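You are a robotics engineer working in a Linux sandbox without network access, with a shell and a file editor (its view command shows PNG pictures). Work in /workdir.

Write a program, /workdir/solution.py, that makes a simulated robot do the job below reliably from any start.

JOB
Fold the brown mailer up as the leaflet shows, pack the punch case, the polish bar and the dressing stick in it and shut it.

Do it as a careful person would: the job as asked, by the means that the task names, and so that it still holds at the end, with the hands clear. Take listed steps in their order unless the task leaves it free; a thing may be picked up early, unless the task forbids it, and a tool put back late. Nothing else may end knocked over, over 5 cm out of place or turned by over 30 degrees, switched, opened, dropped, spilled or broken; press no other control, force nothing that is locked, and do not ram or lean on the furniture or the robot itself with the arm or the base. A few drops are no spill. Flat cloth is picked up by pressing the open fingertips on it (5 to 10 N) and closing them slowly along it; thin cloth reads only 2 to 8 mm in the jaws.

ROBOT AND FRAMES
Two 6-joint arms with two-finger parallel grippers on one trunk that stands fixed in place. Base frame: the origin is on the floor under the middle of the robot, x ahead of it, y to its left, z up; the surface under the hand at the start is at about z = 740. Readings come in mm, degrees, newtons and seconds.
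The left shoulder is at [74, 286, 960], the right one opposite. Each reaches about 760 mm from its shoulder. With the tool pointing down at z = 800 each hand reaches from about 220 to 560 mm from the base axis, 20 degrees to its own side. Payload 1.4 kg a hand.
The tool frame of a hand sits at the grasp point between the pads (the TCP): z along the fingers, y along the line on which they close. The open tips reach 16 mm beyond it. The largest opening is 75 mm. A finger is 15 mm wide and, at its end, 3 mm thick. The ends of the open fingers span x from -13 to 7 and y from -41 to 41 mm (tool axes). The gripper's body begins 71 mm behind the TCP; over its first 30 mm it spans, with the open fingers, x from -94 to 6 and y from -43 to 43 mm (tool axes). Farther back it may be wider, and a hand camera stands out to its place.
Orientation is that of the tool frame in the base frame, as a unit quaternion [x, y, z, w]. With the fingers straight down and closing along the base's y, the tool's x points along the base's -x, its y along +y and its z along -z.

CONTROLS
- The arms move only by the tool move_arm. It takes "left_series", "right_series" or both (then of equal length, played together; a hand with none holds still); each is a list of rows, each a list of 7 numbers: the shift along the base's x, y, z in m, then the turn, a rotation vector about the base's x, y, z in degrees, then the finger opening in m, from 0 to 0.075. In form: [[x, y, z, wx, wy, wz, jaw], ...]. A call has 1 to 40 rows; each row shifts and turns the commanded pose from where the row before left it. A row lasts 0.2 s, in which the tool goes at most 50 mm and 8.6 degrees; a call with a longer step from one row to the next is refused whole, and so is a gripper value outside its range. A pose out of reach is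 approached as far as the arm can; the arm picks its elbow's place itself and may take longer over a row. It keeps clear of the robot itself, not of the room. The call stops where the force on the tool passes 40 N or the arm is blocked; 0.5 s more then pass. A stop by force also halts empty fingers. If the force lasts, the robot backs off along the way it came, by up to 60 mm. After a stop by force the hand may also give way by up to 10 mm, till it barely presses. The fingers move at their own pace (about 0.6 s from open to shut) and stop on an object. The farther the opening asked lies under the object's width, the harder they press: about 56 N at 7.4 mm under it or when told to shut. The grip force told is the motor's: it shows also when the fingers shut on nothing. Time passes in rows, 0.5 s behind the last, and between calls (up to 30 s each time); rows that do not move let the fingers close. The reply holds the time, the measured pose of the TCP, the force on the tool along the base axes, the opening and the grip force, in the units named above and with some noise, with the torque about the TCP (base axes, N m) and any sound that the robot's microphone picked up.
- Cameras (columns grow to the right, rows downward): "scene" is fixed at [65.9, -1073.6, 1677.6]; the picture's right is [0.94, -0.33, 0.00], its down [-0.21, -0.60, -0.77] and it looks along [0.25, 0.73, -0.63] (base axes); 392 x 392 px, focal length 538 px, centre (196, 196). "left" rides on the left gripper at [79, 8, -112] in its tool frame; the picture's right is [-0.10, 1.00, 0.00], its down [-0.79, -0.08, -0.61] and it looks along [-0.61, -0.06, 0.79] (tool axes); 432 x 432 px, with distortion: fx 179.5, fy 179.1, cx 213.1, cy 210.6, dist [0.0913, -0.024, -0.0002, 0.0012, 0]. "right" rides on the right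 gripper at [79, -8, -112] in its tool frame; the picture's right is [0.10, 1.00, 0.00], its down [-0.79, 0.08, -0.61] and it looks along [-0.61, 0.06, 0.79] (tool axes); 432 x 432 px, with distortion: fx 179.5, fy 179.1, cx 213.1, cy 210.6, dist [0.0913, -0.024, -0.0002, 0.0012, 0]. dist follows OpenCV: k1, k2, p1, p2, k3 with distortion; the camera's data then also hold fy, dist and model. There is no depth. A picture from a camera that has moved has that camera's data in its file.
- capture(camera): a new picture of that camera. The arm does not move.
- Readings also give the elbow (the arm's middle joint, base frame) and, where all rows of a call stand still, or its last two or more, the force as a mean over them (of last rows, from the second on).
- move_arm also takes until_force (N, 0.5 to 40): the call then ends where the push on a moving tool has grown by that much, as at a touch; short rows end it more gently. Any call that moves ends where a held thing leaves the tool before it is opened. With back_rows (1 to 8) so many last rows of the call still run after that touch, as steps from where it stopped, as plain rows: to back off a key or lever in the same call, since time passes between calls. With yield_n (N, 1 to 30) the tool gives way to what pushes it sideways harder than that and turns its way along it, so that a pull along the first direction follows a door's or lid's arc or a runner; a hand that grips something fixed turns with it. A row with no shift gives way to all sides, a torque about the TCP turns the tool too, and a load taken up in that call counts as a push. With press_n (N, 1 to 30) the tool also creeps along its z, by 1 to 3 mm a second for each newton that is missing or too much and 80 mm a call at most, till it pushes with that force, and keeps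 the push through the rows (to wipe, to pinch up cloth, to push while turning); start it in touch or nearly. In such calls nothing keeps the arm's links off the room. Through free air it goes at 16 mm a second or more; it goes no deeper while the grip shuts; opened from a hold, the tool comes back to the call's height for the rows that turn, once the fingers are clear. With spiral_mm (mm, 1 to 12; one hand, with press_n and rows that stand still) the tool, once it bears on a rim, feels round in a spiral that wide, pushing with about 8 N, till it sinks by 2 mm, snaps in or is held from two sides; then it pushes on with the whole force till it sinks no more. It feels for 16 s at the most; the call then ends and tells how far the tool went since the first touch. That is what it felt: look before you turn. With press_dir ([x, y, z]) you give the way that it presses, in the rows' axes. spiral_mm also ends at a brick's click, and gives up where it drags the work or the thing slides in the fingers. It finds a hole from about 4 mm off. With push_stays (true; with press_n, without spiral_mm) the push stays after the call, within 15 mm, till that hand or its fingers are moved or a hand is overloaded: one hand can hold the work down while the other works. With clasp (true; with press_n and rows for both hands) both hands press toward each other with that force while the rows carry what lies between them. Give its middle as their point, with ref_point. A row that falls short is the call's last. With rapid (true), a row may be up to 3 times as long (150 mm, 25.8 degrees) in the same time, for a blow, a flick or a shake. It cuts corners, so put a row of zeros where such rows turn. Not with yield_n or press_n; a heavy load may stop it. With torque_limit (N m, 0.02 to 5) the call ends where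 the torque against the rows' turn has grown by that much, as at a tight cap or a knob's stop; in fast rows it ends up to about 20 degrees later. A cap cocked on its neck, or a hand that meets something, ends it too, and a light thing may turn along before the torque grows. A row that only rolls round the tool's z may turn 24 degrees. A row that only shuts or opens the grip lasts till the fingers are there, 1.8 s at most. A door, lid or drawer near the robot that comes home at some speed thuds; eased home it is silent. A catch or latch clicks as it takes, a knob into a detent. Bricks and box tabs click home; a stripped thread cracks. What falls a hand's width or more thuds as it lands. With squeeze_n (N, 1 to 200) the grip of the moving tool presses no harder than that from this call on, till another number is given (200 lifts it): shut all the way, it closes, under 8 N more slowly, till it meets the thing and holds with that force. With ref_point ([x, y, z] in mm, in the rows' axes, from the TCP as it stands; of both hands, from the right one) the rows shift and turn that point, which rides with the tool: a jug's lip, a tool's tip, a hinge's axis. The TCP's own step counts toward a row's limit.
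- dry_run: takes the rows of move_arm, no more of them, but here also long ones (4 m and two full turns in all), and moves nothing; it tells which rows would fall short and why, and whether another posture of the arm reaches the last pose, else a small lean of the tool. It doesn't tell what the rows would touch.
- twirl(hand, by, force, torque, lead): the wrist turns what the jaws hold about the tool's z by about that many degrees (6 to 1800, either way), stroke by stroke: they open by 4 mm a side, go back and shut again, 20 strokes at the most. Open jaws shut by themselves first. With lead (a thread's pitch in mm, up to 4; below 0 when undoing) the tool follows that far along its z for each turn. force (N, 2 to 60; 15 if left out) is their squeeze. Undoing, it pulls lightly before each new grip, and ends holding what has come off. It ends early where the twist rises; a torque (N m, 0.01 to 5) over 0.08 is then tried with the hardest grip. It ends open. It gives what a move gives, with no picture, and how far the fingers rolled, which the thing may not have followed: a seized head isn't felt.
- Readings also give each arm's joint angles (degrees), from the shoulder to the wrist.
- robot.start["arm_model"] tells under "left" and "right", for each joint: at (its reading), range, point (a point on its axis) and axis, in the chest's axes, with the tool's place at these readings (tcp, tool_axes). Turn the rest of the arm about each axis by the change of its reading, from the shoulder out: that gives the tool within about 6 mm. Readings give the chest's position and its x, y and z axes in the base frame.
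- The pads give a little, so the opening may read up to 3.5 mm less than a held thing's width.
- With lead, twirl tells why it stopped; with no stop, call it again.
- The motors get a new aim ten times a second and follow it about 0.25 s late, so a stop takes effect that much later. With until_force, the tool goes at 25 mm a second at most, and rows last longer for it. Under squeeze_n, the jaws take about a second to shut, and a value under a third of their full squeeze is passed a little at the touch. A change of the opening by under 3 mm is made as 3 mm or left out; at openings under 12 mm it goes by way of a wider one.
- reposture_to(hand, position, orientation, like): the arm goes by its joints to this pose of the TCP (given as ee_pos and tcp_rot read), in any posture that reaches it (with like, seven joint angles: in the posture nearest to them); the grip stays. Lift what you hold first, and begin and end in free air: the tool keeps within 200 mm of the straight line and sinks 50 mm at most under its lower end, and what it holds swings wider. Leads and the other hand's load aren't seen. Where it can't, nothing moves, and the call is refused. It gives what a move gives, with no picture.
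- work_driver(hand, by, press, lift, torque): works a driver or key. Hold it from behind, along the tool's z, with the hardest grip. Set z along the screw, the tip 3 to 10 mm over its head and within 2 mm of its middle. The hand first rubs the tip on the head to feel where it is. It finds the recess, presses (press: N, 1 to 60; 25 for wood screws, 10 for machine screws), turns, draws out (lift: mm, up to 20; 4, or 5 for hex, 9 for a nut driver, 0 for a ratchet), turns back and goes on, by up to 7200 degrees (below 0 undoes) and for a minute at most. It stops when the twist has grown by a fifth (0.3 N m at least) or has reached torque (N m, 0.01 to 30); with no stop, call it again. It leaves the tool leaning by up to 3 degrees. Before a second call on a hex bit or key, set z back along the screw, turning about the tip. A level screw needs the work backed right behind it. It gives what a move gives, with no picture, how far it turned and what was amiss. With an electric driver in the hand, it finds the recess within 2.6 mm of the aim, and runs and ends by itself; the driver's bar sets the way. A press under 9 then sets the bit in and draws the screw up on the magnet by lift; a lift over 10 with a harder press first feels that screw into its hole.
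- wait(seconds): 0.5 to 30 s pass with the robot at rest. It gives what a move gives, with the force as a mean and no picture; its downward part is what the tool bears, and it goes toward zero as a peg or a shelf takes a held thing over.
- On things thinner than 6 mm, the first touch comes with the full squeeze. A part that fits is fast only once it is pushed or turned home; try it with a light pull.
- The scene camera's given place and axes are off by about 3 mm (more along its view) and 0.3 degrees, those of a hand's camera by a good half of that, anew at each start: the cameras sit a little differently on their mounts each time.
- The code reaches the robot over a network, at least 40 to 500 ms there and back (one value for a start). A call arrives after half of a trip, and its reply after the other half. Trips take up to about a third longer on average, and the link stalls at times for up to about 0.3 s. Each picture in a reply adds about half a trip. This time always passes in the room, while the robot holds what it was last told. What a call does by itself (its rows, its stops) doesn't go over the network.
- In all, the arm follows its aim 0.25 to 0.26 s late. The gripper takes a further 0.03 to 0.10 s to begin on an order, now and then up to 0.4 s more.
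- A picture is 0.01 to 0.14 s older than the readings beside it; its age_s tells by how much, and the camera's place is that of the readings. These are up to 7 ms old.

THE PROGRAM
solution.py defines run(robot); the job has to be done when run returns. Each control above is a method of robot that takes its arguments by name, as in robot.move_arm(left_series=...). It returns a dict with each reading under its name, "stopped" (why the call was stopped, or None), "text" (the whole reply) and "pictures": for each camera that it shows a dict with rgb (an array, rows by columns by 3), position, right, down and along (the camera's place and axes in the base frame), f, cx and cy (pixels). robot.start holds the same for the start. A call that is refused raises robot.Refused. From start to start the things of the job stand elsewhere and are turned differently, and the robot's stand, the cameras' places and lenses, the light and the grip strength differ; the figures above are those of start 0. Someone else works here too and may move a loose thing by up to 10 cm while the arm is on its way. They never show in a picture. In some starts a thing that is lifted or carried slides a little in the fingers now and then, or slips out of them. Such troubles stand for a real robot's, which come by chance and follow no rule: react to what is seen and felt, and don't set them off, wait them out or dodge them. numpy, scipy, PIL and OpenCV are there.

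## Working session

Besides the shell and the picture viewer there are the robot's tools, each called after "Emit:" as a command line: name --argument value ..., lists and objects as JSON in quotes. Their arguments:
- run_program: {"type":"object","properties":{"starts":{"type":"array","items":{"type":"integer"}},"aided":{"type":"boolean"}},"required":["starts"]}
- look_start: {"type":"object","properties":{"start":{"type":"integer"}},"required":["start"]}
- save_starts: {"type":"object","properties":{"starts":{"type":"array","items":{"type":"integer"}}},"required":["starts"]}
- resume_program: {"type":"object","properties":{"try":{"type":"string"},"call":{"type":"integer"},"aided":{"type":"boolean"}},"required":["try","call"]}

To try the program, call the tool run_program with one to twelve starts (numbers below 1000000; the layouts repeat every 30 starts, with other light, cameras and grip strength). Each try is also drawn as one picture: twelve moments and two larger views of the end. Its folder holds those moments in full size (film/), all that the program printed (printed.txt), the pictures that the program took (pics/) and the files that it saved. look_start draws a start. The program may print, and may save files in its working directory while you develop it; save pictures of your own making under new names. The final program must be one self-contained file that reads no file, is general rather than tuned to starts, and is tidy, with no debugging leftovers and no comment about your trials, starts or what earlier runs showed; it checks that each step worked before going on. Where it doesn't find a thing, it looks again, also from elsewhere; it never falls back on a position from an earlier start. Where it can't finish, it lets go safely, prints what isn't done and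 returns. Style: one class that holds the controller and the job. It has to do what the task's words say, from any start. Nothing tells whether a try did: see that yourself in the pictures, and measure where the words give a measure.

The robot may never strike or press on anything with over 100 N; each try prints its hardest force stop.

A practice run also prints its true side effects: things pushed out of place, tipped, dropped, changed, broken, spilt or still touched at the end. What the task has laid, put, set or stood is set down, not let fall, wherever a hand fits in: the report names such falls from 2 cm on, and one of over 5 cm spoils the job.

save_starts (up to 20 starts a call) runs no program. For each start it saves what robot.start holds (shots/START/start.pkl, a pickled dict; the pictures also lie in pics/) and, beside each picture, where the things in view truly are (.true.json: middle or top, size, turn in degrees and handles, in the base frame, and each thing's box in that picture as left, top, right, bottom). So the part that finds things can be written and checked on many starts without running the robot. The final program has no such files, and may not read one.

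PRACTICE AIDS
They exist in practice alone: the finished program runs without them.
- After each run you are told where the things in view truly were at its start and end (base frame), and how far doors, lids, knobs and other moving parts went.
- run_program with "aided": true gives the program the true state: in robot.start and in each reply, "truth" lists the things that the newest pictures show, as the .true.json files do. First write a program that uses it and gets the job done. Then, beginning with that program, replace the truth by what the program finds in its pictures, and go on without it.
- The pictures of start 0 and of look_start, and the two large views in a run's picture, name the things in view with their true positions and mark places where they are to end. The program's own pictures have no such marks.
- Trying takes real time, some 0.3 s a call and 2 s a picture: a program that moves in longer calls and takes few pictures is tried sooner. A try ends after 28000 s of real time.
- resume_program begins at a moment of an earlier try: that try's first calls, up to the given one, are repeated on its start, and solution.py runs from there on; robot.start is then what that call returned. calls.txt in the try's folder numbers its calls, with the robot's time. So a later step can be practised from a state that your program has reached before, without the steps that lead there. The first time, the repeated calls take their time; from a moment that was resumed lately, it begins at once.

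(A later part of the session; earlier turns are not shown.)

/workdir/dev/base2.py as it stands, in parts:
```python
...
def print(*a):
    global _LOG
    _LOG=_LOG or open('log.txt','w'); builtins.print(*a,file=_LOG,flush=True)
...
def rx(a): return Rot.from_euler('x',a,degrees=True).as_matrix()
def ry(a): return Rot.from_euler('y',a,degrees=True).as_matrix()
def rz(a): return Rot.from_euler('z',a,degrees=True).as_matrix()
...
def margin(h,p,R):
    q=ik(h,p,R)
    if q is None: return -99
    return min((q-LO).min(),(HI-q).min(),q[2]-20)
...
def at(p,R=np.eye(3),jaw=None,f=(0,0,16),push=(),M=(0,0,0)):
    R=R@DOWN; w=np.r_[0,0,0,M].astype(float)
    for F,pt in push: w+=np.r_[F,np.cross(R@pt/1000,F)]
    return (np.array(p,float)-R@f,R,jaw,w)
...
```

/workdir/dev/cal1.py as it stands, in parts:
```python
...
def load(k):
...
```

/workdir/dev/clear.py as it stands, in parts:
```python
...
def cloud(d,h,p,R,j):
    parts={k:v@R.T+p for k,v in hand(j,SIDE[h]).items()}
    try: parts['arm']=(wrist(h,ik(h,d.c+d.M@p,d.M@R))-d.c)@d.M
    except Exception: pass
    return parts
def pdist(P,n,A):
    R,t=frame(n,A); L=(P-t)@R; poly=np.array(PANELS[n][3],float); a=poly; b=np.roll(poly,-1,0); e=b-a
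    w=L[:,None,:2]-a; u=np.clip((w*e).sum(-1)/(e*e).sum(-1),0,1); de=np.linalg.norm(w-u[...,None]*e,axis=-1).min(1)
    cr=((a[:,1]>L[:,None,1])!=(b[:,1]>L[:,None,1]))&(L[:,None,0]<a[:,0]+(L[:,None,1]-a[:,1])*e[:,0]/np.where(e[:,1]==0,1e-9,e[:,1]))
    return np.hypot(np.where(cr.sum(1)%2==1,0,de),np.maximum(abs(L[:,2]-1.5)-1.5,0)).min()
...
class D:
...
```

```bash
cd /workdir && cat dev/ops2.py dev/ops3.py dev/e40.py; sed -n 1,80p dev/ops.py
```

```text
def park(s): return at([-40,s*290,190],rx(-s*10))
HAND={1:'left',-1:'right'}
def back_off(d,h,dist,j=None):
    p,R=d.want[h]; return (p-dist*R[:,2],R,j,np.zeros(6))
def holder(d,s,x,y,N=14,R=None):
    h=HAND[s]; R=rx(-s*35)@rz(-s*70) if R is None else R; f=(7,0,16); up=lambda z:at([x,y,z],R,0,f)
    d.travel(**{h:up(115)}); d.go(**{h:up(10)},v=20,quiet=True)
    d.go(**{h:[up(2),at([x,y,2],R,0,f,[([0,0,-N],f)])]},v=4,hold=1,quiet=True)
    return lambda:d.go(**{h:[up(2),up(115)]},quiet=True)
def back_wall(d,top=152):
    th=58
    d.travel(right=[at([-20,-117,140],rz(0),75),at([90,-117,90],rz(90),75)],left=park(1))
    P=pinch(d,'right',(59,-117),180,69.5,th+1,0,roll=-90,g=-1,keep=True); d.A['bw']=th
    M=lambda t:0.0052*(0.4*t+8)
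    def W(t,j=None,out=0,m=0): return face('lbe',{'bw':t,'lbe':np.interp(t,[58,80,105,135],[5,0,0,-9])},(112+0.44*out,131+0.9*out),63,-1,j,M=(0,-m,0))
    d.travel(left=W(th,36,out=32)); d.go(left=W(th),v=20); d.go(left=W(th,0),hold=3,squeeze_n=200); d.angles('left','grip')
    d.go(right=P(3,th,75),left=W(th,m=M(th)),hold=2,quiet=True); d.go(right=[P(25,th-5),at([20,-215,130],rx(25)@rz(90),0)],quiet=True); d.angles('left','away')
    a=th
    for b in (90,115,135):
        d.A['bw']=b; d.go(left=[W(t,m=M(t)) for t in np.linspace(a,b,6)[1:]]); d.angles('left',b); a=b
    back_press(d,top,W)
def back_press(d,top,W):
    def Q(t,off=0,F=0,r=62):
        u=ry(-t)@[1,0,0]; n=ry(-t)@[0,0,1]; f=(-1,3,16)
        return at(np.array([59,-45,1.5])+r*u-(1.5+off)*n,rx(15)@rz(90),0,f,[(F*np.array([-0.1,0,-1]),f)])
    d.travel(right=[at([110,-215,130],rx(20)@rz(90),0),at([70,-45,110],rx(15)@rz(90),0)]); d.go(right=Q(135,12),v=15,quiet=True); track(d,d.angles('left','near')); d.go(right=[Q(135),Q(135,F=7)],v=4,left=W(135),hold=1); d.angles('left','press')
    d.go(left=W(135,36),hold=2); d.go(left=W(135,out=32)); d.angles('left','off'); d.go(left=(d.want['left'][0]+[0,0,70],None),quiet=True)
    for b in (142,148,top):
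        d.go(right=Q(b,F=np.interp(b,[135,142,152],[7,12,17])),n=3,hold=1); d.angles('left',b)
    d.go(right=[Q(t,F=np.interp(t,[83,152],[0,7])) for t in np.linspace(top,125,5)]); d.angles('left','back')
    d.go(right=at([135,-45,90],rx(15)@rz(90),0),v=45); track(d,d.angles('left','free')); d.A['bw']=85
    d.travel(right=[at([120,-230,130],rx(20)@rz(90),0),park(-1)],left=park(1)); track(d,d.angles('scene'))
def drag3(d,x,y,yaw,Y=205,N=6,X=0,hy=-45):
    goal=np.array([x,y,740.]); f=(0,0,16)
    def G(s,z,u=0,N=0,Ff=0):
        cn=d.M.T@(goal-d.c); a=vr(d.M.T@rz(yaw))[2]; p0=np.array([X,s*Y,0.]); p=u*cn+rz(u*a)@p0; e=cn+rz(a)@p0-p0
        return at(p+[0,0,z],d.M.T@rx(-s*8)@rz(s*hy),0,f,[(np.array([0,0,-N])+Ff*e/(np.linalg.norm(e)+2),f)])
    for it in range(3):
        cn=d.M.T@(goal-d.c); a=vr(d.M.T@rz(yaw))[2]
        if np.linalg.norm(cn)<8 and abs(a)<2.5: break
        both=lambda fn,**k:d.go(**{HAND[s]:fn(s) for s in (1,-1)},quiet=True,**k)
        if it==0: d.travel(**{HAND[s]:G(s,110) for s in (1,-1)})
        both(lambda s:G(s,14)); both(lambda s:[G(s,2),G(s,2,N=N)],n=3)
        n=int((np.linalg.norm(cn)+abs(a)*3.6)/10)+2
        both(lambda s:[G(s,2,u,N,0.55*N) for u in np.linspace(0,1,n)]+[G(s,2,1,N,0.55*N)]*2+[G(s,2,1,N/2,0.27*N),G(s,2,1),G(s,14,1),G(s,30,1)],n=1)
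        track(d,{'brown mailer':{'centre':[x,y,741],'yaw':yaw-90}} if MOCK else d.angles('scene','drag'))
    d.go(**{h:(d.want[h][0]+[0,0,90],None) for h in SIDE},quiet=True)
def front_wall(d,top=152,y=-68):
    d.travel(right=at([-97,y,110],rz(-90),75),left=at([20,110,130],rx(-25),0))
    P=pinch(d,'right',(-59,y),0,72.5,30,0,roll=-90)
    d.go(right=[P(12,b) for b in (20,5)],quiet=True)
    def H(t,r,off=0,Fr=0,Ft=0,dep=9,j=75,Fz=0):
        u=ry(t)@[-1,0,0]; n=ry(t)@[0,0,1]; f=(-1,-j/2,16-dep)
        return at(np.array([-59,y,1.5])+r*u+(off-1.5)*n,rz(-90),j,f,[(Ft*n-Fr*u+[0,0,-Fz],f)])
    M=lambda t:0.0052*(0.4*t+8)
    d.go(right=H(11,80),v=10,quiet=True); free=holder(d,1,28,-5,20,rx(-38))
    d.settle('right'); d.go(right=H(11,72.5,Fr=4),v=4,hold=1); d.angles('left','hook')
    a=11
    for b in (30,60,85):
        d.A['fw']=b; d.go(right=[H(t,72.5,Fr=np.interp(t,[40,80],[4,0]),Ft=M(t)/0.0725,dep=np.interp(t,[60,85],[9,14]),j=np.interp(t,[60,85],[75,28])) for t in np.linspace(a,b,6)[1:]]); a=b
    for b in (110,135):
        d.A['fw']=b; d.go(right=[H(t,59,Ft=M(t)/0.059,dep=0,j=28) for t in np.linspace(a,b,5)[1:]]); a=b
    d.go(right=H(137,59,Ft=1,Fz=7,dep=0,j=28),n=3); free(); track(d,d.angles('left','free'))
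    for b,F in ((145,11),(top,16)):
        d.go(right=H(b,59,Ft=1,Fz=F,dep=0,j=28),n=3,hold=1)
    d.go(right=[H(t,59,Fz=np.interp(t,[83,152],[0,7]),dep=0,j=28) for t in np.linspace(top,125,5)])
    d.go(right=[H(t,59,dep=0,j=28) for t in (110,95,85)],v=30,quiet=True)
    d.go(right=H(85,130,dep=0,j=28),quiet=True); d.A.update(fw=83,lfe=-10,rfe=-10); track(d,d.angles('left','done'))
def WM(t): return 0.0052*(0.4*t+8)+np.interp(t,[137,143,155],[0,0.25,0.5])
def back_wall(d,top=148):
    th=58
    d.travel(right=[at([-20,-117,140],rz(0),75),at([90,-117,90],rz(90),75)],left=park(1))
    for it in range(3):
        P=pinch(d,'right',(59,-117),180,69.5,th+1,3,roll=-90,g=-1,keep=True,sq=14,fa=20); d.A['bw']=th
        if MOCK or d.last['right_gripper_width']>58: break
        d.go(right=P(3,th,75),hold=2,quiet=True); d.go(right=P(30,0),quiet=True); track(d,d.angles('right','again'))
    def W(t,j=None,out=0,m=0,N=0):
        F=m/0.118
        return face('lbe',{'bw':t,'lbe':np.interp(t,[58,80,105,135,145,155],[5,0,0,-9,-19,-42])},(112+0.44*out,131+0.9*out),63,-1,j,F=(0,0,-F-N),at_=np.array([59*(N-F)/(N+F+1e-9),95,0]))
    d.travel(left=W(th,36,out=32)); d.go(left=W(th),v=20); d.go(left=W(th,0),hold=3,squeeze_n=200); d.angles('left','grip')
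    d.go(right=P(3,th,75),left=W(th,m=WM(th),N=2),hold=2,quiet=True); d.go(right=[P(25,th-5),at([20,-215,130],rx(25)@rz(90),0)],quiet=True); d.angles('left','away')
    a=th
    for b in (90,115,135,143,148,top):
        d.A['bw']=b; d.go(left=[W(t,m=WM(t),N=np.interp(t,[135,145],[2,5])) for t in np.linspace(a,b,6)[1:]],hold=1); d.angles('left',b); a=b
    def B(t,j=None,out=0): return face('lbe',{'bw':t,'lbe':np.interp(t,[85,135,145,155],[0,-9,-19,-42])},(112+0.44*out,131+0.9*out),63,-1,j,F=(0,0,-np.interp(t,[85,148],[0,4])),at_=np.array([0,95,0]))
    d.go(left=[B(t) for t in np.linspace(top,86,8)],hold=1); d.A['bw']=85; d.angles('left','back')
    d.go(left=B(86,36),hold=2); d.go(left=B(86,out=32)); track(d,d.angles('left','off'))
    d.travel(left=park(1),right=park(-1)); track(d,d.angles('scene')); d.A['bw']=82
def inside_holder(d,s,N=15,x=-12,y=36):
    h=HAND[s]; R=ry(-23)@rx(-s*4); f=(7,0,16); z=-(R@DOWN)[:,2]; p=np.array([x,s*y,2.])
    up=lambda k,N=0:at(p+k*z,R,0,f,[([0,0,-N],f)])
    d.travel(**{h:up(115)}); d.go(**{h:up(8)},v=20,quiet=True); d.go(**{h:[up(0),up(0,N)]},v=4,hold=1,quiet=True)
    return lambda:d.go(**{h:[up(0),up(115)]},quiet=True)
EAR={'b':([-20,45,90,130,155],[(0,35,30),(5,35,35),(22,32,52),(30,30,65),(32,30,70)]),'f':([-20,45,90,155],[(10,25,55),(10,22,58),(8,20,65),(2,22,70)])}
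def ear(d,s,w,top=153):
    h=HAND[s]; n=h[0]+w+'e'; sx=1 if w=='b' else -1
    def P(e,F=0,out=0,hh=22):
        lb,lo,yw=(np.interp(e,EAR[w][0],c) for c in np.array(EAR[w][1]).T); R=ry(-lb)@rx(-s*lo)@rz(s*yw); T=R@DOWN
        Rp,t=frame(n,{w+'w':85,n:e}); N=Rp[:,2]; tip=Rp@[sx*(59+hh),s*(95+47),0]+t
        reach=8*abs(T[:,0]@N)+3*abs(T[:,1]@N)
        return at(tip-reach*N-out*T[:,2],R,0,(-1,0,16),[(F*(N+[0,0,-0.6*(e>55)]),(-1,0,16))])
    F=lambda e:0.0015*(0.4*max(e,0)+8)/0.047
    d.travel(**{h:P(-24,out=100,hh=24)}); d.go(**{h:P(-24,hh=24)},v=20,quiet=True); a=-24
    for b in (20,60,100,130,top):
        d.A[n]=b; d.go(**{h:[P(e,F(e)*(e>-5),hh=np.interp(e,[55,top],[24,13])) for e in np.linspace(a,b,7)[1:]]},hold=b==top); d.angles(HAND[-s],b); a=b
    d.A[n]=85
    for a,b in ((top,120),(120,95)):
        d.go(**{h:[P(e,F(top)*max(0,(e-85)/(top-85)),hh=np.interp(e,[95,top],[9,13])) for e in np.linspace(a,b,5)[1:]]}); d.angles(HAND[-s],b)
    d.go(**{h:[P(72,hh=10),P(72,out=100)]}); track(d,d.angles(HAND[-s],'free'))
def roll(d,s,free,X=8,lb=33,seq2=([(30,25,44),(55,28,46),(75,30,48)],[(90,35,51),(95,48,54)],[(95,60,56),(95,72,58)],[(92,84,58),(90,90,58)]),crease=True):
    h=HAND[s]; k=h[0]; go=lambda p,**kw:d.go(**{h:p},**kw)
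    if crease:
        d.travel(**{h:at([-42,s*215,120],ry(-8),75)})
        for it in range(3):
            P=pinch(d,h,(-45,s*178.2),-s*90,71.1,31,10*s,roll=90*s,sq=12,fa=18,keep=True)
            ok=MOCK or d.last[h+'_gripper_width']>58
            go(P(3,31,75),hold=2,quiet=True,squeeze_n=200); go([P(15,22),P(50,0)],quiet=True); track(d,d.angles(h,'free'))
            if ok: break
    un=lambda a:np.array([0,s*np.cos(np.radians(a)),np.sin(np.radians(a))])
    def pt(a,b,c,r=50): return np.array([X,s*98,1.5])+73.3*un(a)+6.9*un(a+b)+r*un(a+b+c)-1.5*un(a+b+c+90)
    def B(p,t,j,F=(0,0,0),l=lb): f=(4*(l>12),-s*j/2,16); return at(p,rz(s*15*min(1,t/30)*(l-10)/(lb-10))@ry(-l)@rx(-s*t),j,f,[(np.array(F),f)])
    M=0.1
    go([B([X,s*270,60],50,0,l=10),B([X,s*262,8],50,0,l=10)],quiet=True); go(B([X,s*238,5],50,0,l=10),v=8,quiet=True)
    seq=[(3,2,18),(15,5,20),(30,7,22),(45,8,22),(65,8,22),(80,8,22)]
    go([B(pt(*q,r=r)-4*un(sum(q)+90),50,0,un(sum(q)+90)*M/0.12,l) for q,r,l in zip(seq,np.linspace(55,44,6),np.linspace(10,lb,6))],v=12,quiet=True); d.A.update({k+'ow':80,k+'wt':8,k+'iw':22}); d.angles(h,'up')
    def pin(b,c,r,a=88,zA=35):
        p=pt(a,b,c,r); dw=abs(p[1]-s*101); dz=np.clip(p[2]-zA,0,np.sqrt(max(75**2-dw**2,0)))
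        return B(p,np.degrees(np.arctan2(dz,dw)),np.hypot(dz,dw),un(a+b+c+90)*M/0.05*[1,0,1]+un(a+b+c)*2*[1,0,1])
    go(B(pt(80,8,22,44)-2*un(200),50,75,un(200)*1.2),hold=2,quiet=True)
    for part in seq2:
        d.A.update({k+'ow':88,k+'wt':part[-1][0],k+'iw':part[-1][1]})
        r=go([pin(*q) for q in part],n=3,squeeze_n=200); d.angles(h,part[-1])
        if part is seq2[0]: free()
    r=go((None,None,0),hold=3); d.angles(h,'sq')
def click(d,s,X=10):
    h=HAND[s]; go=lambda p,**kw:d.go(**{h:p},**kw)
    P=lambda z,j=None,N=0,Ff=0:at([X,s*95,z],ry(-34),j,(-1,0,16),[([0,0,-N],(6,0,-71)),([0,0,-Ff],(-1,0,10))])
    go(P(33),n=2,hold=2,squeeze_n=6,quiet=True); go([P(30,Ff=7),P(12,Ff=7)],v=4); d.angles(h,'down')
    for z,N in ((9,4),(8,10),(7,16),(6,22)):
        r=go(P(z,N=N,Ff=4),n=3,hold=1); d.angles(h,N)
        if 'click' in r['text']: break
    else:
        if not MOCK: raise RuntimeError('no click')
    go(P(10),n=3,quiet=True); go(P(10,30),hold=2,quiet=True,squeeze_n=200); go(back_off(d,h,100),quiet=True); track(d,d.angles(h,'free'))
def upright(d,s,w,th):
    h=HAND[s]; sx=1 if w=='b' else -1; O=np.array([sx*59,s*96,1.5]); lb=33 if w=='b' else 25
    def P(t,j=None,N=0,out=0):
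        Q=ry(-sx*(t-78)); R=ry(-lb-sx*0.6*(t-78)); return at(O+Q@[-sx*25,0,47]-out*(R@DOWN)[:,2],R,j,(-1,0,16),[([0,0,-N],(-1,0,16))],M=(0,-sx*0.015*N,0))
    d.travel(**{h:P(th,40,out=60)}); d.go(**{h:P(th)},v=20,quiet=True); d.go(**{h:P(th,0)},hold=4,squeeze_n=12); d.angles(h,'grip')
    d.go(**{h:P(93,N=4)},n=6,hold=1); d.angles(h,'up'); d.go(**{h:P(87)},n=3,quiet=True); d.go(**{h:P(87,40)},hold=2,squeeze_n=200,quiet=True); d.go(**{h:P(87,out=60)},quiet=True); track(d,d.angles(h,'free')); d.A[w+'w']=85
def run(robot):
    d=Dev(robot,c=(391,3),yaw=-1); track(d,d.angles()); d.A={'fw':84,'bw':82,'lfe':85,'rfe':85,'lbe':85,'rbe':85}
    for s in (-1,1):
        free=inside_holder(d,-s,N=10,x=-12,y=38)
        def off(): free(); d.travel(**{HAND[-s]:park(-s)})
        roll(d,s,off)
        click(d,s); d.travel(**{HAND[s]:park(s)}); track(d,d.angles())
MOCK=False
def drag(d,h,x,y,yaw,spot=(0,0)):
    s=SIDE[h]
    if MOCK: return track(d,{'brown mailer':{'centre':[x,y,741],'yaw':yaw-90}})
    for it in range(3):
        Mn=d.M.T@rz(yaw); cn=d.M.T@(np.array([x,y,740.])-d.c)
        if np.linalg.norm(cn)<4 and abs(vr(Mn)[2])<1.5: break
        R=rz(-s*30); p=np.array([*spot,0.]); f=(0,0,16)
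        d.go(**{h:at(p+[0,0,30],R,75,f)},quiet=True); d.go(**{h:at(p+[0,0,2],R,75,f)},v=10,quiet=True)
        e=cn/(np.linalg.norm(cn)+1); push=[(np.array([0,0,-8])+e*4.5,f)]
        d.go(**{h:[at(p+[0,0,2],R,75,f,[([0,0,-8],f)]),at(p+[0,0,2],R,75,f,push),at(cn+Mn@p+[0,0,2],Mn@R,75,f,push,(0,0,0.2*np.tanh(vr(Mn)[2]/2)))]},v=10,w=3)
        d.go(**{h:[at(cn+Mn@p+[0,0,2],Mn@R,75,f),at(cn+Mn@p+[0,0,30],Mn@R,75,f)]},v=10,w=3,quiet=True)
        track(d,d.angles(h,'drag'))
def pinch(d,h,H,az,L,top,tilt=0,roll=90,g=3,look=(),flat=True,keep=False,sq=10,fa=16):
    """hinge point H; the panel points along rz(az)@(-x)"""
    A=rz(az); sy=-np.sign(roll); jaw=min(75,L-g+6.5); fx=7 if tilt*roll>0 else -9 if tilt*roll<0 else -1
    F=(fx,sy*jaw/2,16); B=rx(tilt)@rz(roll); H=np.array([*H,0.])+A@[-g,0,0]
    P=lambda z,a,j=None,far=0,near=0:at(H+[0,0,z],A@ry(a)@B,j,F,[([0,0,-far],(fx,sy*(jaw/2+1),16)),([0,0,-near],(fx,-sy*(jaw/2+1),16))])
    go=lambda p,**k:d.go(**{h:p},**k)
    go(P(30,-2.6,jaw),quiet=True); go(P(8,-2.6),v=15,quiet=True); d.settle(h,quiet=None)
    go([P(0,-2.6),P(0,-2.6,far=fa,near=1)],v=4,hold=1,quiet=True)
    go([P(0,b,max(0,jaw-25),far=fa) for b in np.linspace(-2.6,1,15)[1:]]+[P(0,b,far=fa,near=-1) for b in (2,4,7)],n=1,squeeze_n=sq); a0=7
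    for a in (*look,top):
        go([P(0,b,far=fa-2,near=-2) for b in np.linspace(a0,a,int((a-a0)/5)+2)[1:]]); d.angles(h,a); a0=a
    if keep: return P
    go(P(3,top,75),hold=2,quiet=True,squeeze_n=200); track(d,d.angles(h,'free'))
    return P
def hold(d,h,x,y,N=14,lean=35):
    s=SIDE[h]; R=rx(-s*lean)@rz(-s*60); f=(7,0,16)
    d.go(**{h:at([x,y,110],R,0,f)},quiet=True); d.go(**{h:at([x,y,10],R,0,f)},v=20,quiet=True)
    d.go(**{h:[at([x,y,2],R,0,f),at([x,y,2],R,0,f,[([0,0,-N],f)])]},v=4,hold=1,quiet=True)
    return lambda:d.go(**{h:[at([x,y,2],R,0,f),at([x,y,110],R,0,f)]},quiet=True)
def wingpose(s,th,psi,w,beta,l=62,r=42,j=None,F=0,off=0):
    """grip on the lid wing: back wall th, lid direction psi, wing angle w"""
    Hl=np.array([59,0,1.5])+ry(-th)@[72.7,0,0]; A=ry(-psi); Wg=A@rx(s*w)
    p=Hl+A@[l,s*87.3,0]+Wg@[0,s*r,off]
    R=Wg@rz(-s*beta)@rx(-s*90)
    n=ry(-th)@[0,0,1]; Mb=0.0052*(0.4*th+8); Ml=0.0048*(0.4*abs(th-psi)+8)*np.clip((th-psi)/13,-1,1); Fv=F*n*(Mb+Ml)/0.0727
    return at(p,R,j,(-1,0,16),[(Fv,(-1,0,16))],M=np.cross((Hl-p)/1000,Fv)+F*np.array([0,Ml,0]))
def side_wall(d,h,crease=True,fin=200,seq2=([(30,25,44),(55,28,46),(75,30,48)],[(90,35,51),(95,48,54)],[(95,60,56),(95,72,58)],[(92,84,58),(90,90,58)]),lb=10):
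    s=SIDE[h]
    if crease:
        d.go(**{h:at([0,s*215,120],np.eye(3),75)},quiet=True)
        P=pinch(d,h,(0,s*178.2),-s*90,71.1,35,5*s,roll=90*s)
        d.go(**{h:[P(15,25),P(50,0)]},quiet=True)
    un=lambda a:np.array([0,s*np.cos(np.radians(a)),np.sin(np.radians(a))])
    def pt(a,b,c,r=50): return np.array([0,s*98,1.5])+73.3*un(a)+6.9*un(a+b)+r*un(a+b+c)-1.5*un(a+b+c+90)
    def B(p,t,j,F=(0,0,0)): f=(0,-s*j/2,16); return at(p,ry(-lb)@rx(-s*t),j,f,[(np.array(F),f)])
    M=0.1; go=lambda p,**k:d.go(**{h:p},**k)
    go([B([0,s*270,60],50,0),B([0,s*262,8],50,0)],quiet=True); go(B([0,s*238,5],50,0),v=8,quiet=True)
    seq=[(3,2,18),(15,5,20),(30,7,22),(45,8,22),(65,8,22),(80,8,22)]
    go([B(pt(*q,r=r)-4*un(sum(q)+90),50,0,un(sum(q)+90)*M/0.12) for q,r in zip(seq,np.linspace(55,44,6))],v=12,quiet=True); d.angles(h,'up')
    def pin(b,c,r,a=88,zA=35):
        p=pt(a,b,c,r); dw=abs(p[1]-s*101); dz=np.clip(p[2]-zA,0,np.sqrt(max(75**2-dw**2,0)))
        return B(p,np.degrees(np.arctan2(dz,dw)),np.hypot(dz,dw),un(a+b+c+90)*M/0.05*[1,0,1]+un(a+b+c)*2*[1,0,1])
    go(B(pt(80,8,22,44)-2*un(200),50,75,un(200)*1.2),hold=2,quiet=True)
    for part in seq2:
        r=go([pin(*q) for q in part],n=3,squeeze_n=fin); d.angles(h,part[-1])
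    r=go((None,None,0),hold=3); d.angles(h,'sq')
```

```bash
cd /workdir
tail -8 runs/061_start27/calls.txt | cut -c1-200; wc -l runs/061_start27/calls.txt; cat lg.sh lc.sh mk.sh; ./lg.sh 200 | cut -c1-170 | tail -70
```

```text
321 532.0 s move_arm
322 532.3 s capture
323 534.1 s move_arm
324 534.5 s capture
325 536.4 s move_arm
326 536.8 s capture
327 538.6 s move_arm
328 539.0 s capture
328 runs/061_start27/calls.txt
#!/bin/bash
cd /workdir; f=$(ls -d runs/*/ | tail -1); cat ${f}log.txt | tail -${1:-60}; grep -A12 Traceback ${f}printed.txt | tail -6
#!/bin/bash
# compact log: angle changes only
cd /workdir; f=$(ls -d runs/*/ | tail -1); grep -v "^t" ${f}log.txt | tail -${1:-200} | sed 's/^   > //; s/, /,/g' | cut -c1-150 | tr '\n' '|' ; echo; grep -A22 Traceback ${f}printed.txt | tail -4
#!/bin/bash
cd /workdir; cat "$@" > solution.py; python3 -c "import ast;ast.parse(open('solution.py').read())"
t443.1 r tip[  6.  -95.9  16.4] err[-5.2 -0.4 -2.7] [-0.   0.8  0.6] F[0.2, 0.1, 0.4] jaw 10.5 
   > 443  riw=112.3 row=90.0 rwt=66.2 m=[388, 3, 741, 0, 0]
   > 443 (90, 90, 58) 
t445.2 r tip[  5.9 -96.1  16.3] err[-5.3 -0.6 -2.8] [-0.   0.8  0.6] F[-0.1, -0.6, 0.4] jaw 8.2 
   > 445 sq 
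   > 447  m=[387, 0, 752, -1, 1]
t450.3 r tip[  -4.2 -103.9   10.3] err[-12.8  -8.5  -0.7] [-1.6  2.5  0. ] F[-2.3, -1.8, 14.5] jaw 9.2 
   > 450  rwt=68.5 m=[379, -4, 741, -1, 0]
   > 450 down 
t452.5 r tip[  -4.1 -103.8    9.9] err[-12.7  -8.4   1.8] [-1.8  2.3 -0. ] F[-4.6, -2.3, 19.1] jaw 9.2 
   > 452  bw=82.6 riw=109.7 rwt=70.4
   > 452 4 
t454.6 r tip[  -5.3 -103.2    8.6] err[-13.9  -7.7   1.5] [-2.2  2.4  0.1] F[-4.7, -4.0, 23.5] jaw 9.5 
   > 455  riw=105.2 rwt=74.9
   > 455 10 
t456.9 r tip[  -6.3 -104.     6.5] err[-14.9  -8.4   0.4] [-2.7  2.5  0.2] F[-2.2, -2.2, 28.7] jaw 9.5 
   > 457  riw=100.7 rwt=79.6
   !! ['heard: click, click']
   > 457 16 
   > 459  bw=87.4 fw=87.4 riw=97.9 rwt=82.5 m=[386, 3, 744, 0, 1]
   > 460  m=[386, 4, 741, 0, 0]
   > 462 free 
t488.6 l tip[-39.6 217.6   7.2] err[-1.3 -0.5  1.5] [ 0.1  0.9 -0.2] F[2.0, 0.9, 16.9] jaw 69.4 
   > 489  liw=9.2
t490.6 l tip[-39.7 210.9  21.7] err[-1.5 -1.4  1.6] [-0.7  0.2 -0.1] F[-3.7, 1.9, 15.8] jaw 69.4 
   > 491  liw=31.0
   > 491 31 
   > 493  liw=8.3
   > 495 free 
   > 505  liw=20.2 low=79.3 lwt=7.1
   > 505 up lfe=88.4
   > 507  lbe=88.8 liw=18.2 low=83.0
t509.9 l tip[15.8 78.5 56.7] err[2.9 2.3 0.7] [ 0.  -0.4  0.5] F[0.7, 1.5, 0.2] jaw 62.9 
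   > 510  lfe=90.0 liw=29.3 low=90.3 lwt=76.0
   > 510 (75, 30, 48) 
   > 515  liw=27.2 lwt=78.0
t517.3 l tip[12.2 78.1 36.7] err[ 0.8 -1.6  1.2] [ 0.1 -0.  -0.4] F[-2.1, 3.2, 2.4] jaw 42.2 
   > 517  liw=43.3 lwt=98.6
   > 517 (95, 48, 54) 
t519.9 l tip[11.1 83.5 27.7] err[-0.3 -5.3  6.7] [-0.7 -0.1 -0.6] F[-1.6, -1.8, 10.1] jaw 24.8 
   > 520  liw=64.4 m=[384, -2, 741, -1, 0]
   > 520 (95, 72, 58) 
t522.7 l tip[ 8.8 91.9 19.4] err[0. 0. 0.] [0. 0. 0.] F[-1.0, -0.2, 1.0] jaw 10.9 
   > 523  liw=109.3 lwt=69.3 m=[389, 0, 741, -1, 0]
   !! ['stopped in row 5 (left hand): the held thing left the tool; the commanded pose is now the measured one']
   > 523 (90, 90, 58) 
t525.2 l tip[ 8.9 90.8 19.6] err[ 0.1 -1.   0.1] [-0.1 -0.1 -0.1] F[0.3, -0.8, -0.2] jaw 8.5 
   > 525  lwt=71.6
   > 525 sq 
   > 528  m=[387, 9, 749, 0, 1]
t529.8 l tip[ -3.  101.6  11.4] err[-11.6   6.3   0.3] [1.2 2.4 0.3] F[-3.4, 2.5, 14.7] jaw 9.5 
   > 530  liw=99.6 lwt=80.7 m=[378, 10, 741, 0, 0]
   !! ['heard: click, click']
   > 530 down 
t532.0 l tip[ -2.8 101.8  10.9] err[-11.4   6.4   2.8] [1.4 2.3 0.1] F[-5.1, 3.1, 18.5] jaw 9.5 
   > 532  liw=97.1 lwt=83.3
   > 532 4 
t534.1 l tip[ -2.5 102.8   9.7] err[-11.1   7.3   2.6] [1.7 2.3 0.2] F[-4.2, 2.3, 25.0] jaw 9.5 
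   > 534  bw=89.0 fw=89.0 liw=89.0 lwt=91.3
   > 534 10 
t536.4 l tip[ -4.4 104.4   5.8] err[-12.9   8.8  -0.2] [2.1 2.9 0.1] F[-2.9, 1.2, 29.1] jaw 9.5 
   > 536 16 
t538.6 l tip[ -6.4 106.4   4.1] err[-14.8  10.9  -0.8] [ 2.5  3.1 -0. ] F[-5.0, 0.6, 34.2] jaw 9.5 
   > 539 22 
    click(d,s); d.travel(**{HAND[s]:park(s)}); track(d,d.angles())
    ~~~~~^^^^^
  File "solution.py", line 375, in click
    if not MOCK: raise RuntimeError('no click')
                 ^^^^^^^^^^^^^^^^^^^^^^^^^^^^^^
RuntimeError: no click
```

```bash
cd /workdir && ls runs/061_start27 runs/061_start27/film; cat shots/27/pics/*scene.true.json | python3 -c "
import json,sys
d=json.load(sys.stdin)
for t in d['things']: print(t)
print({k:v for k,v in d.items() if k!='things'})" | cut -c1-420
```

```text
runs/061_start27:
calls.txt
film
film.png
log.txt
pics
printed.txt
solution.py

runs/061_start27/film:
00_348s.png
01_367s.png
02_384s.png
03_385s.png
04_408s.png
05_429s.png
06_429s.png
07_452s.png
08_465s.png
09_491s.png
10_517s.png
11_539s.png
{'name': 'brown mailer', 'centre': [372.0, 45.0, 741.0], 'size': [196.0, 118.0, 3.0], 'yaw': -89.0, 'tilt': 0, 'foot_top_z': [740.0, 743.0], 'box': [210, 205, 307, 280]}
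{'name': 'punch case', 'centre': [620.0, 321.0, 748.0], 'size': [125.0, 42.0, 17.0], 'yaw': 93.0, 'tilt': 0, 'foot_top_z': [740.0, 757.0], 'box': [34, 248, 99, 305]}
{'name': 'brown mailer inside', 'top': [376.0, 45.0, 743.0], 'size': [152.0, 91.0], 'yaw': -89.0}
{'name': 'polish bar', 'centre': [560.0, -230.0, 748.0], 'size': [110.0, 36.0, 17.0], 'yaw': 149.0, 'tilt': 0, 'foot_top_z': [740.0, 757.0], 'box': [222, 139, 257, 167]}
{'name': 'dressing stick', 'centre': [361.0, -315.0, 748.0], 'size': [100.0, 25.0, 17.0], 'yaw': -6.0, 'tilt': 0, 'foot_top_z': [740.0, 757.0], 'box': [306, 148, 349, 169]}
{'name': 'brown mailer right inner wall', 'centre': [376.0, -169.0, 741.0], 'handles': [[377.0, -197.0, 741.0]], 'moves': 'turns', 'axis': [-1.0, -0.02, 0.0], 'pivot': [375.0, -133.0, 741.0], 'now': 0.0, 'shut_open': [90.0, 0.0], 'box': [271, 173, 327, 202]}
{'name': 'brown mailer right wall top', 'centre': [375.0, -130.0, 741.0], 'moves': 'turns', 'axis': [-1.0, -0.02, 0.0], 'pivot': [375.0, -126.0, 741.0], 'now': 0.0, 'shut_open': [90.0, 0.0], 'box': [269, 187, 318, 203]}
{'name': 'brown mailer right outer wall', 'centre': [375.0, -90.0, 741.0], 'moves': 'turns', 'axis': [-1.0, -0.02, 0.0], 'pivot': [374.0, -53.0, 741.0], 'now': -0.0, 'shut_open': [90.0, 0.0], 'box': [254, 188, 319, 222]}
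{'name': 'brown mailer left front ear', 'centre': [276.0, 165.0, 741.0], 'handles': [[280.0, 185.0, 741.0]], 'moves': 'turns', 'axis': [1.0, 0.02, 0.0], 'pivot': [275.0, 138.0, 741.0], 'now': -0.0, 'shut_open': [90.0, 0.0], 'box': [260, 279, 308, 311]}
{'name': 'brown mailer left outer wall', 'centre': [370.0, 180.0, 741.0], 'moves': 'turns', 'axis': [1.0, 0.02, 0.0], 'pivot': [371.0, 143.0, 741.0], 'now': -0.0, 'shut_open': [90.0, 0.0], 'box': [190, 258, 269, 308]}
{'name': 'brown mailer right back ear', 'centre': [469.0, -75.0, 741.0], 'handles': [[465.0, -95.0, 741.0]], 'moves': 'turns', 'axis': [-1.0, -0.02, 0.0], 'pivot': [470.0, -48.0, 741.0], 'now': 0.0, 'shut_open': [90.0, 0.0], 'box': [225, 186, 262, 205]}
{'name': 'brown mailer front wall', 'centre': [277.0, 43.0, 741.0], 'moves': 'turns', 'axis': [-0.02, 1.0, 0.0], 'pivot': [313.0, 44.0, 741.0], 'now': -0.0, 'shut_open': [90.0, 0.0], 'box': [270, 222, 342, 294]}
{'name': 'brown mailer right front ear', 'centre': [280.0, -78.0, 741.0], 'handles': [[285.0, -98.0, 741.0]], 'moves': 'turns', 'axis': [-1.0, -0.02, 0.0], 'pivot': [278.0, -52.0, 741.0], 'now': -0.0, 'shut_open': [90.0, 0.0], 'box': [308, 209, 344, 233]}
{'name': 'brown mailer left wall top', 'centre': [370.0, 220.0, 741.0], 'moves': 'turns', 'axis': [1.0, 0.02, 0.0], 'pivot': [370.0, 216.0, 741.0], 'now': 0.0, 'shut_open': [90.0, 0.0], 'box': [191, 282, 250, 308]}
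{'name': 'brown mailer left inner wall', 'centre': [369.0, 259.0, 741.0], 'handles': [[368.0, 287.0, 741.0]], 'moves': 'turns', 'axis': [1.0, 0.02, 0.0], 'pivot': [369.0, 223.0, 741.0], 'now': 0.0, 'shut_open': [90.0, 0.0], 'box': [170, 284, 249, 338]}
{'name': 'brown mailer left back ear', 'centre': [465.0, 168.0, 741.0], 'handles': [[460.0, 188.0, 741.0]], 'moves': 'turns', 'axis': [1.0, 0.02, 0.0], 'pivot': [467.0, 141.0, 741.0], 'now': 0.0, 'shut_open': [90.0, 0.0], 'box': [171, 244, 210, 274]}
{'time_s': 0.0}
```

```bash
cd /workdir && cat > v/items.py <<'E'
import json,glob,numpy as np
for n in range(30):
    T={}
    for f in glob.glob(f'shots/{n}/pics/*.true.json'):
        for t in json.load(open(f))['things']: T.setdefault(t['name'],t)
    s=f'{n:2d} '
    m=T.get('brown mailer'); s+=f"m({m['centre'][0]:.0f},{m['centre'][1]:4.0f},{(m['yaw']+90+180)%360-180:3.0f}) " if m else 'm? '
    for k,y0 in (('punch case',300),('polish bar',-300),('dressing stick',-300)):
        t=T.get(k)
        if not t: s+=' | ?'; continue
        x,y,_=t['centre']; az=np.degrees(np.arctan2(y-y0,x-60))
        s+=f" | {x:4.0f},{y:5.0f} r{np.hypot(x-60,y-y0):4.0f} rel{(t['yaw']-az+90)%180-90:4.0f} {t['size'][0]:.0f}x{t['size'][1]:.0f}x{t['size'][2]:.0f}"
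    print(s,[k for k in T if 'mailer' not in k and k not in('punch case','polish bar','dressing stick')])
E
python3 v/items.py; cat dev/clear.py dev/mock.py
```

```text
 0 m(332,  -8, 21)  |  407,  297 r 347 rel  33 125x42x17 |  504, -263 r 446 rel  86 110x36x17 |  567, -447 r 528 rel  62 100x25x17 []
 1 m(345, 160,-12)  |  586,  430 r 542 rel  23 125x42x17 |  291, -225 r 243 rel -67 110x36x17 |  383, -233 r 330 rel  75 100x25x17 []
 2 m(352, -17,-26)  |  459,  291 r 399 rel   8 125x42x17 |  301, -379 r 254 rel  88 110x36x17 |  567, -321 r 507 rel -71 100x25x17 []
 3 m(311, -48, 21)  |  560,  315 r 500 rel -89 125x42x17 |  402, -346 r 345 rel  14 110x36x17 |  614, -324 r 555 rel -31 100x25x17 []
 4 m(308, -28,-21)  |  444,  386 r 394 rel -10 125x42x17 |  355, -327 r 296 rel -18 110x36x17 |  588, -296 r 528 rel  45 100x25x17 []
 5 m(363, -21, -8)  |  575,  272 r 516 rel  54 125x42x17 |  536, -316 r 476 rel  87 110x36x17 |  380, -357 r 325 rel   7 100x25x17 []
 6 m(295, -35, -8)  |  487,  224 r 434 rel  34 125x42x17 |  475, -287 r 415 rel   1 110x36x17 |  346, -411 r 307 rel  38 100x25x17 []
 7 m(411, -13, 28)  |  592,  372 r 537 rel -81 125x42x17 |  364, -326 r 305 rel  83 110x36x17 |  617, -187 r 568 rel -61 100x25x17 []
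 8 m(284,  53, 14)  |  452,  375 r 399 rel  24 125x42x17 |  436, -319 r 376 rel  -3 110x36x17 |  493, -217 r 441 rel  -5 100x25x17 []
 9 m(335,  39, 18)  |  531,  349 r 474 rel -40 125x42x17 |  551, -201 r 501 rel -84 110x36x17 |  329, -304 r 269 rel  14 100x25x17 []
10 m(312, -49, 11)  |  455,  396 r 406 rel  77 125x42x17 |  376, -361 r 322 rel   4 110x36x17 |  474, -239 r 418 rel  90 100x25x17 []
11 m(298,  42,-21)  |  414,  377 r 362 rel -17 125x42x17 |  336, -337 r 278 rel  20 110x36x17 |  482, -302 r 422 rel  52 100x25x17 []
12 m(291,  63, -4)  |  478,  337 r 420 rel  70 125x42x17 |  231, -309 r 171 rel -81 110x36x17 |  413, -183 r 372 rel -35 100x25x17 []
13 m(325,  58, 27)  |  437,  341 r 379 rel -54 125x42x17 |  485, -182 r 441 rel  38 110x36x17 |  390, -254 r 333 rel -90 100x25x17 ['scrap tray', 'new grindstone']
14 m(306,  80,-14)  |  398,  389 r 350 rel  75 125x42x17 |  517, -153 r 480 rel  -9 110x36x17 |  453, -345 r 396 rel -20 100x25x17 []
15 m(276,  70, -1)  |  366,  441 r 337 rel   7 125x42x17 |  592, -110 r 565 rel  80 110x36x17 |  388, -251 r 332 rel  27 100x25x17 []
16 m(328, -41,  1)  |  639,  319 r 579 rel -70 125x42x17 |  652, -299 r 592 rel -80 110x36x17 |  476, -246 r 419 rel -63 100x25x17 []
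17 m(416,   8,  7)  |  541,  405 r 492 rel  -8 125x42x17 |  422, -309 r 362 rel -24 110x36x17 |  629, -231 r 573 rel  88 100x25x17 []
18 m(293,  83,-14)  |  486,  291 r 426 rel  27 125x42x17 |  556, -172 r 512 rel  14 110x36x17 |  358, -248 r 303 rel  29 100x25x17 []
19 m(307,  64,-16)  |  495,  399 r 446 rel -10 125x42x17 |  509, -232 r 454 rel  -6 110x36x17 |  550, -365 r 494 rel -11 100x25x17 ['scrap tray', 'new grindstone']
20 m(243,-102,  4)  |  418,  185 r 376 rel -75 125x42x17 |  504, -272 r 445 rel   6 110x36x17 |  561, -359 r 504 rel  11 100x25x17 []
21 m(263, -93, 17)  |  405,  252 r 348 rel -39 125x42x17 |  245, -363 r 195 rel -72 110x36x17 |  537, -259 r 479 rel -34 100x25x17 []
22 m(303, -13,-31)  |  572,  206 r 521 rel -25 125x42x17 |  372, -398 r 327 rel -33 110x36x17 |  599, -302 r 539 rel -78 100x25x17 []
23 m(328,  20, 14)  |  575,  348 r 517 rel -57 125x42x17 |  562, -131 r 530 rel -13 110x36x17 |  358, -294 r 298 rel  29 100x25x17 []
24 m(322,   2,  4)  |  534,  263 r 475 rel -26 125x42x17 |  317, -302 r 257 rel -27 110x36x17 |  496, -345 r 438 rel   5 100x25x17 []
25 m(303, -76, 15)  |  492,  243 r 436 rel -37 125x42x17 |  370, -390 r 323 rel -49 110x36x17 |  581, -337 r 522 rel -20 100x25x17 []
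26 m(368,  44, 27)  |  513,  342 r 455 rel  78 125x42x17 |  341, -277 r 282 rel  -7 110x36x17 |  335, -358 r 281 rel   8 100x25x17 []
27 m(372,  45,  1)  |  620,  321 r 560 rel -89 125x42x17 |  560, -230 r 505 rel -39 110x36x17 |  361, -315 r 301 rel  -3 100x25x17 []
28 m(327, -48, -8)  |  501,  198 r 453 rel  52 125x42x17 |  474, -317 r 414 rel -86 110x36x17 |  374, -473 r 359 rel   3 100x25x17 []
29 m(402,  20,-11)  |  317,  350 r 262 rel  46 125x42x17 |  510, -376 r 456 rel  -8 110x36x17 |  513, -213 r 461 rel  61 100x25x17 []
# offline: hand point cloud against the mailer, table and the other hand
import numpy as np,cv2
from scipy.spatial import cKDTree
def box(x,y,z,d=6):
    g=[np.linspace(a,b,max(2,int(abs(b-a)/d)+1)) for a,b in (x,y,z)]; P=np.stack(np.meshgrid(*g,indexing='ij'),-1); m=np.ones(P.shape[:3],bool); m[1:-1,1:-1,1:-1]=0; return P[m]
def hand(j,s):
    parts={}
    f=[]
    for z in np.arange(16,-61,-3.):
        x0=np.interp(z,[-60,-55,-42,16],[-72,-70,-55,-9]); t=np.interp(z,[-60,0,16],[21,5,3])
        for x in np.linspace(x0,6.5,int((6.5-x0)/4)+2):
            for sg in (1,-1): f+=[(x,sg*j/2,z),(x,sg*(j/2+t),z)]
    parts['finger']=np.array(f); w=max(43,j/2+22)
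    parts['rack']=np.r_[box((-94,-70),(-w,w),(-71,-60)),box((-94,6),(-43,43),(-88,-71))]
    a=np.radians(np.arange(0,360,15)); parts['cyl']=np.array([(-44+28*np.cos(b),28*np.sin(b),z) for b in a for z in np.arange(-200,-88,8.)])
    parts['cam']=np.r_[box((66,92),(8*s-13,8*s+13),(-133,-107)),box((-16,70),(8*s-5,8*s+5),(-125,-115))]
    return parts
def wrist(h,q):
    pts,ax,tcp,R=chain(h,q); out=[]
    a=np.radians(np.arange(0,360,30))
    def tube(p0,p1,r):
        d=(p1-p0)/np.linalg.norm(p1-p0); u=np.cross(d,[0.3,0.5,0.8]); u/=np.linalg.norm(u); v=np.cross(d,u)
        return [p0+(p1-p0)*t+r*(np.cos(b)*u+np.sin(b)*v) for t in np.linspace(0,1,int(np.linalg.norm(p1-p0)/10)+2) for b in a]
    W=pts[4]; out+=tube(W+(pts[3]-W)*0.4,W+(pts[3]-W)*1.4,32); out+=tube(pts[3],pts[2],30)
    out+=tube(W,W+85*ax[4]*SIDE[h],30)
    return np.array(out)
def cloud(d,h,p,R,j):
    parts={k:v@R.T+p for k,v in hand(j,SIDE[h]).items()}
    try: parts['arm']=(wrist(h,ik(h,d.c+d.M@p,d.M@R))-d.c)@d.M
    except Exception: pass
    return parts
def pdist(P,n,A):
    R,t=frame(n,A); L=(P-t)@R; poly=np.array(PANELS[n][3],float); a=poly; b=np.roll(poly,-1,0); e=b-a
    w=L[:,None,:2]-a; u=np.clip((w*e).sum(-1)/(e*e).sum(-1),0,1); de=np.linalg.norm(w-u[...,None]*e,axis=-1).min(1)
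    cr=((a[:,1]>L[:,None,1])!=(b[:,1]>L[:,None,1]))&(L[:,None,0]<a[:,0]+(L[:,None,1]-a[:,1])*e[:,0]/np.where(e[:,1]==0,1e-9,e[:,1]))
    return np.hypot(np.where(cr.sum(1)%2==1,0,de),np.maximum(abs(L[:,2]-1.5)-1.5,0)).min()
def check(d,tag,A,lim=10,**poses):
    C={}; out=[]
    for h,po in poses.items():
        j=po[2] if po[2] is not None else 3; C[h]=cloud(d,h,po[0],po[1],j); q=ik(h,d.c+d.M@po[0],d.M@po[1])
        s=f"{h[0]} m{margin(h,d.c+d.M@po[0],d.M@po[1]):.0f} q{None if q is None else np.round(q).astype(int)}"
        for k,P in C[h].items():
            if P[:,2].min()<lim+(10 if k!='finger' else -5): s+=f' {k}/table {P[:,2].min():.0f}'
            for n in PANELS:
                v=pdist(P,n,A)
                if v<lim: s+=f' {k}/{n} {v:.0f}'
            B=P@d.M.T+d.c; B=B[(abs(B[:,1])<330)&(B[:,2]<900)]
            if len(B) and B[:,0].min()<195: s+=f' {k}/robot x={B[:,0].min():.0f}'
        out.append(s)
    if len(C)==2:
        v=cKDTree(np.vstack(list(C['left'].values()))).query(np.vstack(list(C['right'].values())))[0].min(); out.append(f'hands {v:.0f}')
    builtins.print(tag,' | '.join(out))
class D:
    def __init__(s,x,y,yaw=0): s.c=np.array([x,y,740.]); s.M=rz(yaw)
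import pickle,sys,builtins,numpy as np,traceback
from scipy.spatial.transform import Rotation as Rot
g={}; exec(open('/workdir/solution.py').read().replace("open('log.txt','w')","open('/tmp/mocklog.txt','w')"),g); exec(open('/workdir/dev/clear.py').read(),g)
src=open('/workdir/solution.py').read().split('\n')
def where(): return [f.lineno for f in traceback.extract_stack() if f.filename=='<string>'][:-1]
class Mock:
    def __init__(s):
        s.start=pickle.load(open('/workdir/shots/27/start.pkl','rb')); s.r=dict(s.start); s.r['stopped']=None; s.r['text']=''; s.n=0; s.r['truth']=[]; s.at={}
    def plan(s,d,st):
        worst={}; N=len(next(iter(st.values())))
        for i in sorted({*range(0,N,2),N-1}):
            for h in st: s.at[h]=st[h][i]
            C={h:g['cloud'](d,h,*s.at[h][:3]) for h in s.at}
            def note(k,v): worst[k]=min(worst.get(k,99),round(v))
            for h in st:
                for k,P in C[h].items():
                    if k=='finger' and not d.free: continue
                    note(f'{h[0]} {k}/table',P[:,2].min())
                    for n in g['PANELS']: note(f'{h[0]} {k}/{n}',g['pdist'](P,n,d.A))
                    B=P@d.M.T+d.c; B=B[(abs(B[:,1])<260)&(B[:,2]<900)]
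                    if len(B): note(f'{h[0]} {k}/robot',B[:,0].min()-180)
            if len(C)==2: note('hands',g['cKDTree'](np.vstack(list(C['left'].values()))).query(np.vstack(list(C['right'].values())))[0].min()-12)
        bad={k:v for k,v in worst.items() if v<7}
        if bad: print('line',where(),bad)
    def move_arm(s,**k):
        s.n+=1
        for h in ('left','right'):
            p=np.array(s.r[h+'_ee_pos']); R=Rot.from_quat(s.r[h+'_tcp_rot']); worst=(99,)
            for row in k.get(h+'_series',[]):
                if np.linalg.norm(row[:3])>0.05 or np.linalg.norm(row[3:6])>8.6: print('row too long',s.n,h,np.round(row,3))
                p=p+np.array(row[:3])*1000; R=Rot.from_rotvec(row[3:6],degrees=True)*R; m=g['margin'](h,p,R.as_matrix())
                if m<worst[0]: worst=(round(m,1),p,g['ik'](h,p,R.as_matrix()))
                s.r[h+'_gripper_width']=row[6]*1000
            if worst[0]<6: print('call',s.n,'line',where(),h,*worst)
            s.r[h+'_ee_pos']=list(p); s.r[h+'_tcp_rot']=list(R.as_quat())
        return dict(s.r)
    def capture(s,camera): return dict(s.r)
    def wait(s,seconds): return dict(s.r)
g['MOCK']=True; g['Dev'].settle=lambda *a,**k:None
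if len(sys.argv)>1: g['Dev'].__init__.__defaults__=(g['CAL27'],(float(sys.argv[1]),float(sys.argv[2])),float(sys.argv[3]))
g['run'](Mock())
```

View /workdir/runs/061_start27/film/11_539s.png

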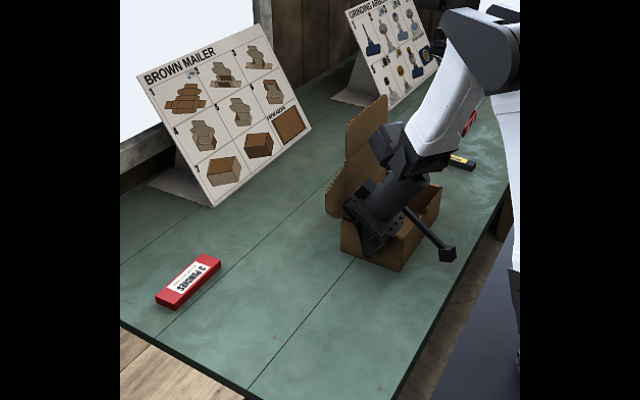

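```bash
cd /workdir && cat > v/pl.py <<'E'
exec(open('dev/base2.py').read()); exec(open('dev/geo.py').read()); exec(open('dev/clear.py').read())
A={'fw':89,'bw':89,'lfe':90,'rfe':90,'lbe':90,'rbe':90,**{k+n:90 for k in 'lr' for n in('ow','wt','iw')}}
d=D(385,0,0)
for lo in (-15,0,15,30):
  for lb in (0,4,8,15,20):
    s=f'lo{lo} lb{lb}: '
    for x in (-22,-15,-8,0,15,30):
        po=at([x,0,9],ry(-lb)@rx(lo)@rz(90),44,(-1,0,16)); C=cloud(d,'right',*po[:3]); P=np.vstack(list(C.values()))
        f=pdist(P,'fw',A); b=min(pdist(P,n,A) for n in('lid','tuck','bw','rwing','lwing')); sd=min(pdist(P,n,A) for n in('riw','liw'))
        s+=f' x{x}:({f:.0f},{b:.0f},{sd:.0f})'
    builtins.print(s,round(margin('right',d.c+po[0],po[1])))
E
python3 v/pl.py
```

```text
lo-15 lb0:  x-22:(0,7,0) x-15:(0,0,0) x-8:(7,0,0) x0:(15,0,0) x15:(30,0,0) x30:(45,0,0) -99
lo-15 lb4:  x-22:(0,19,0) x-15:(0,12,0) x-8:(2,4,0) x0:(10,0,0) x15:(25,0,0) x30:(40,0,0) 8
lo-15 lb8:  x-22:(0,32,0) x-15:(0,24,0) x-8:(0,16,0) x0:(6,8,0) x15:(21,0,0) x30:(36,0,0) 17
lo-15 lb15:  x-22:(0,52,0) x-15:(0,45,0) x-8:(0,38,0) x0:(0,29,0) x15:(11,13,0) x30:(26,0,0) 28
lo-15 lb20:  x-22:(0,56,0) x-15:(0,49,0) x-8:(0,42,0) x0:(0,34,0) x15:(4,19,0) x30:(18,4,0) 34
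lo0 lb0:  x-22:(0,5,10) x-15:(4,0,10) x-8:(10,0,10) x0:(18,0,10) x15:(32,0,10) x30:(46,0,10) 30
lo0 lb4:  x-22:(0,19,8) x-15:(0,11,8) x-8:(5,4,7) x0:(12,1,7) x15:(26,0,7) x30:(40,0,7) 36
lo0 lb8:  x-22:(0,33,6) x-15:(0,25,5) x-8:(0,17,4) x0:(6,9,3) x15:(20,0,3) x30:(35,0,3) 42
lo0 lb15:  x-22:(0,56,4) x-15:(0,49,3) x-8:(0,42,1) x0:(0,33,0) x15:(12,16,0) x30:(25,1,0) 51
lo0 lb20:  x-22:(0,56,3) x-15:(0,49,1) x-8:(0,42,0) x0:(0,34,0) x15:(3,19,0) x30:(18,4,0) 58
lo15 lb0:  x-22:(0,2,35) x-15:(3,0,35) x-8:(9,0,35) x0:(17,0,35) x15:(32,0,35) x30:(46,0,35) 49
lo15 lb4:  x-22:(0,16,35) x-15:(0,9,35) x-8:(4,1,34) x0:(11,0,34) x15:(26,0,34) x30:(41,0,34) 55
lo15 lb8:  x-22:(0,31,34) x-15:(0,23,33) x-8:(0,16,32) x0:(6,7,31) x15:(21,0,31) x30:(36,0,31) 61
lo15 lb15:  x-22:(0,55,31) x-15:(0,48,30) x-8:(0,41,29) x0:(0,32,27) x15:(11,16,26) x30:(26,0,26) 70
lo15 lb20:  x-22:(0,56,29) x-15:(0,49,28) x-8:(0,42,27) x0:(0,34,26) x15:(4,19,23) x30:(17,4,22) 70
lo30 lb0:  x-22:(0,1,28) x-15:(1,0,28) x-8:(8,0,28) x0:(16,0,28) x15:(31,0,28) x30:(46,0,28) 64
lo30 lb4:  x-22:(0,15,28) x-15:(0,8,28) x-8:(3,0,28) x0:(11,0,28) x15:(26,0,28) x30:(41,0,28) 66
lo30 lb8:  x-22:(0,29,27) x-15:(0,22,27) x-8:(0,14,27) x0:(6,6,27) x15:(21,0,27) x30:(36,0,27) 67
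lo30 lb15:  x-22:(0,54,26) x-15:(0,46,26) x-8:(0,39,26) x0:(0,30,26) x15:(11,14,26) x30:(26,0,26) 63
lo30 lb20:  x-22:(0,55,24) x-15:(0,48,24) x-8:(0,41,24) x0:(0,33,24) x15:(4,18,24) x30:(18,3,24) 58
```

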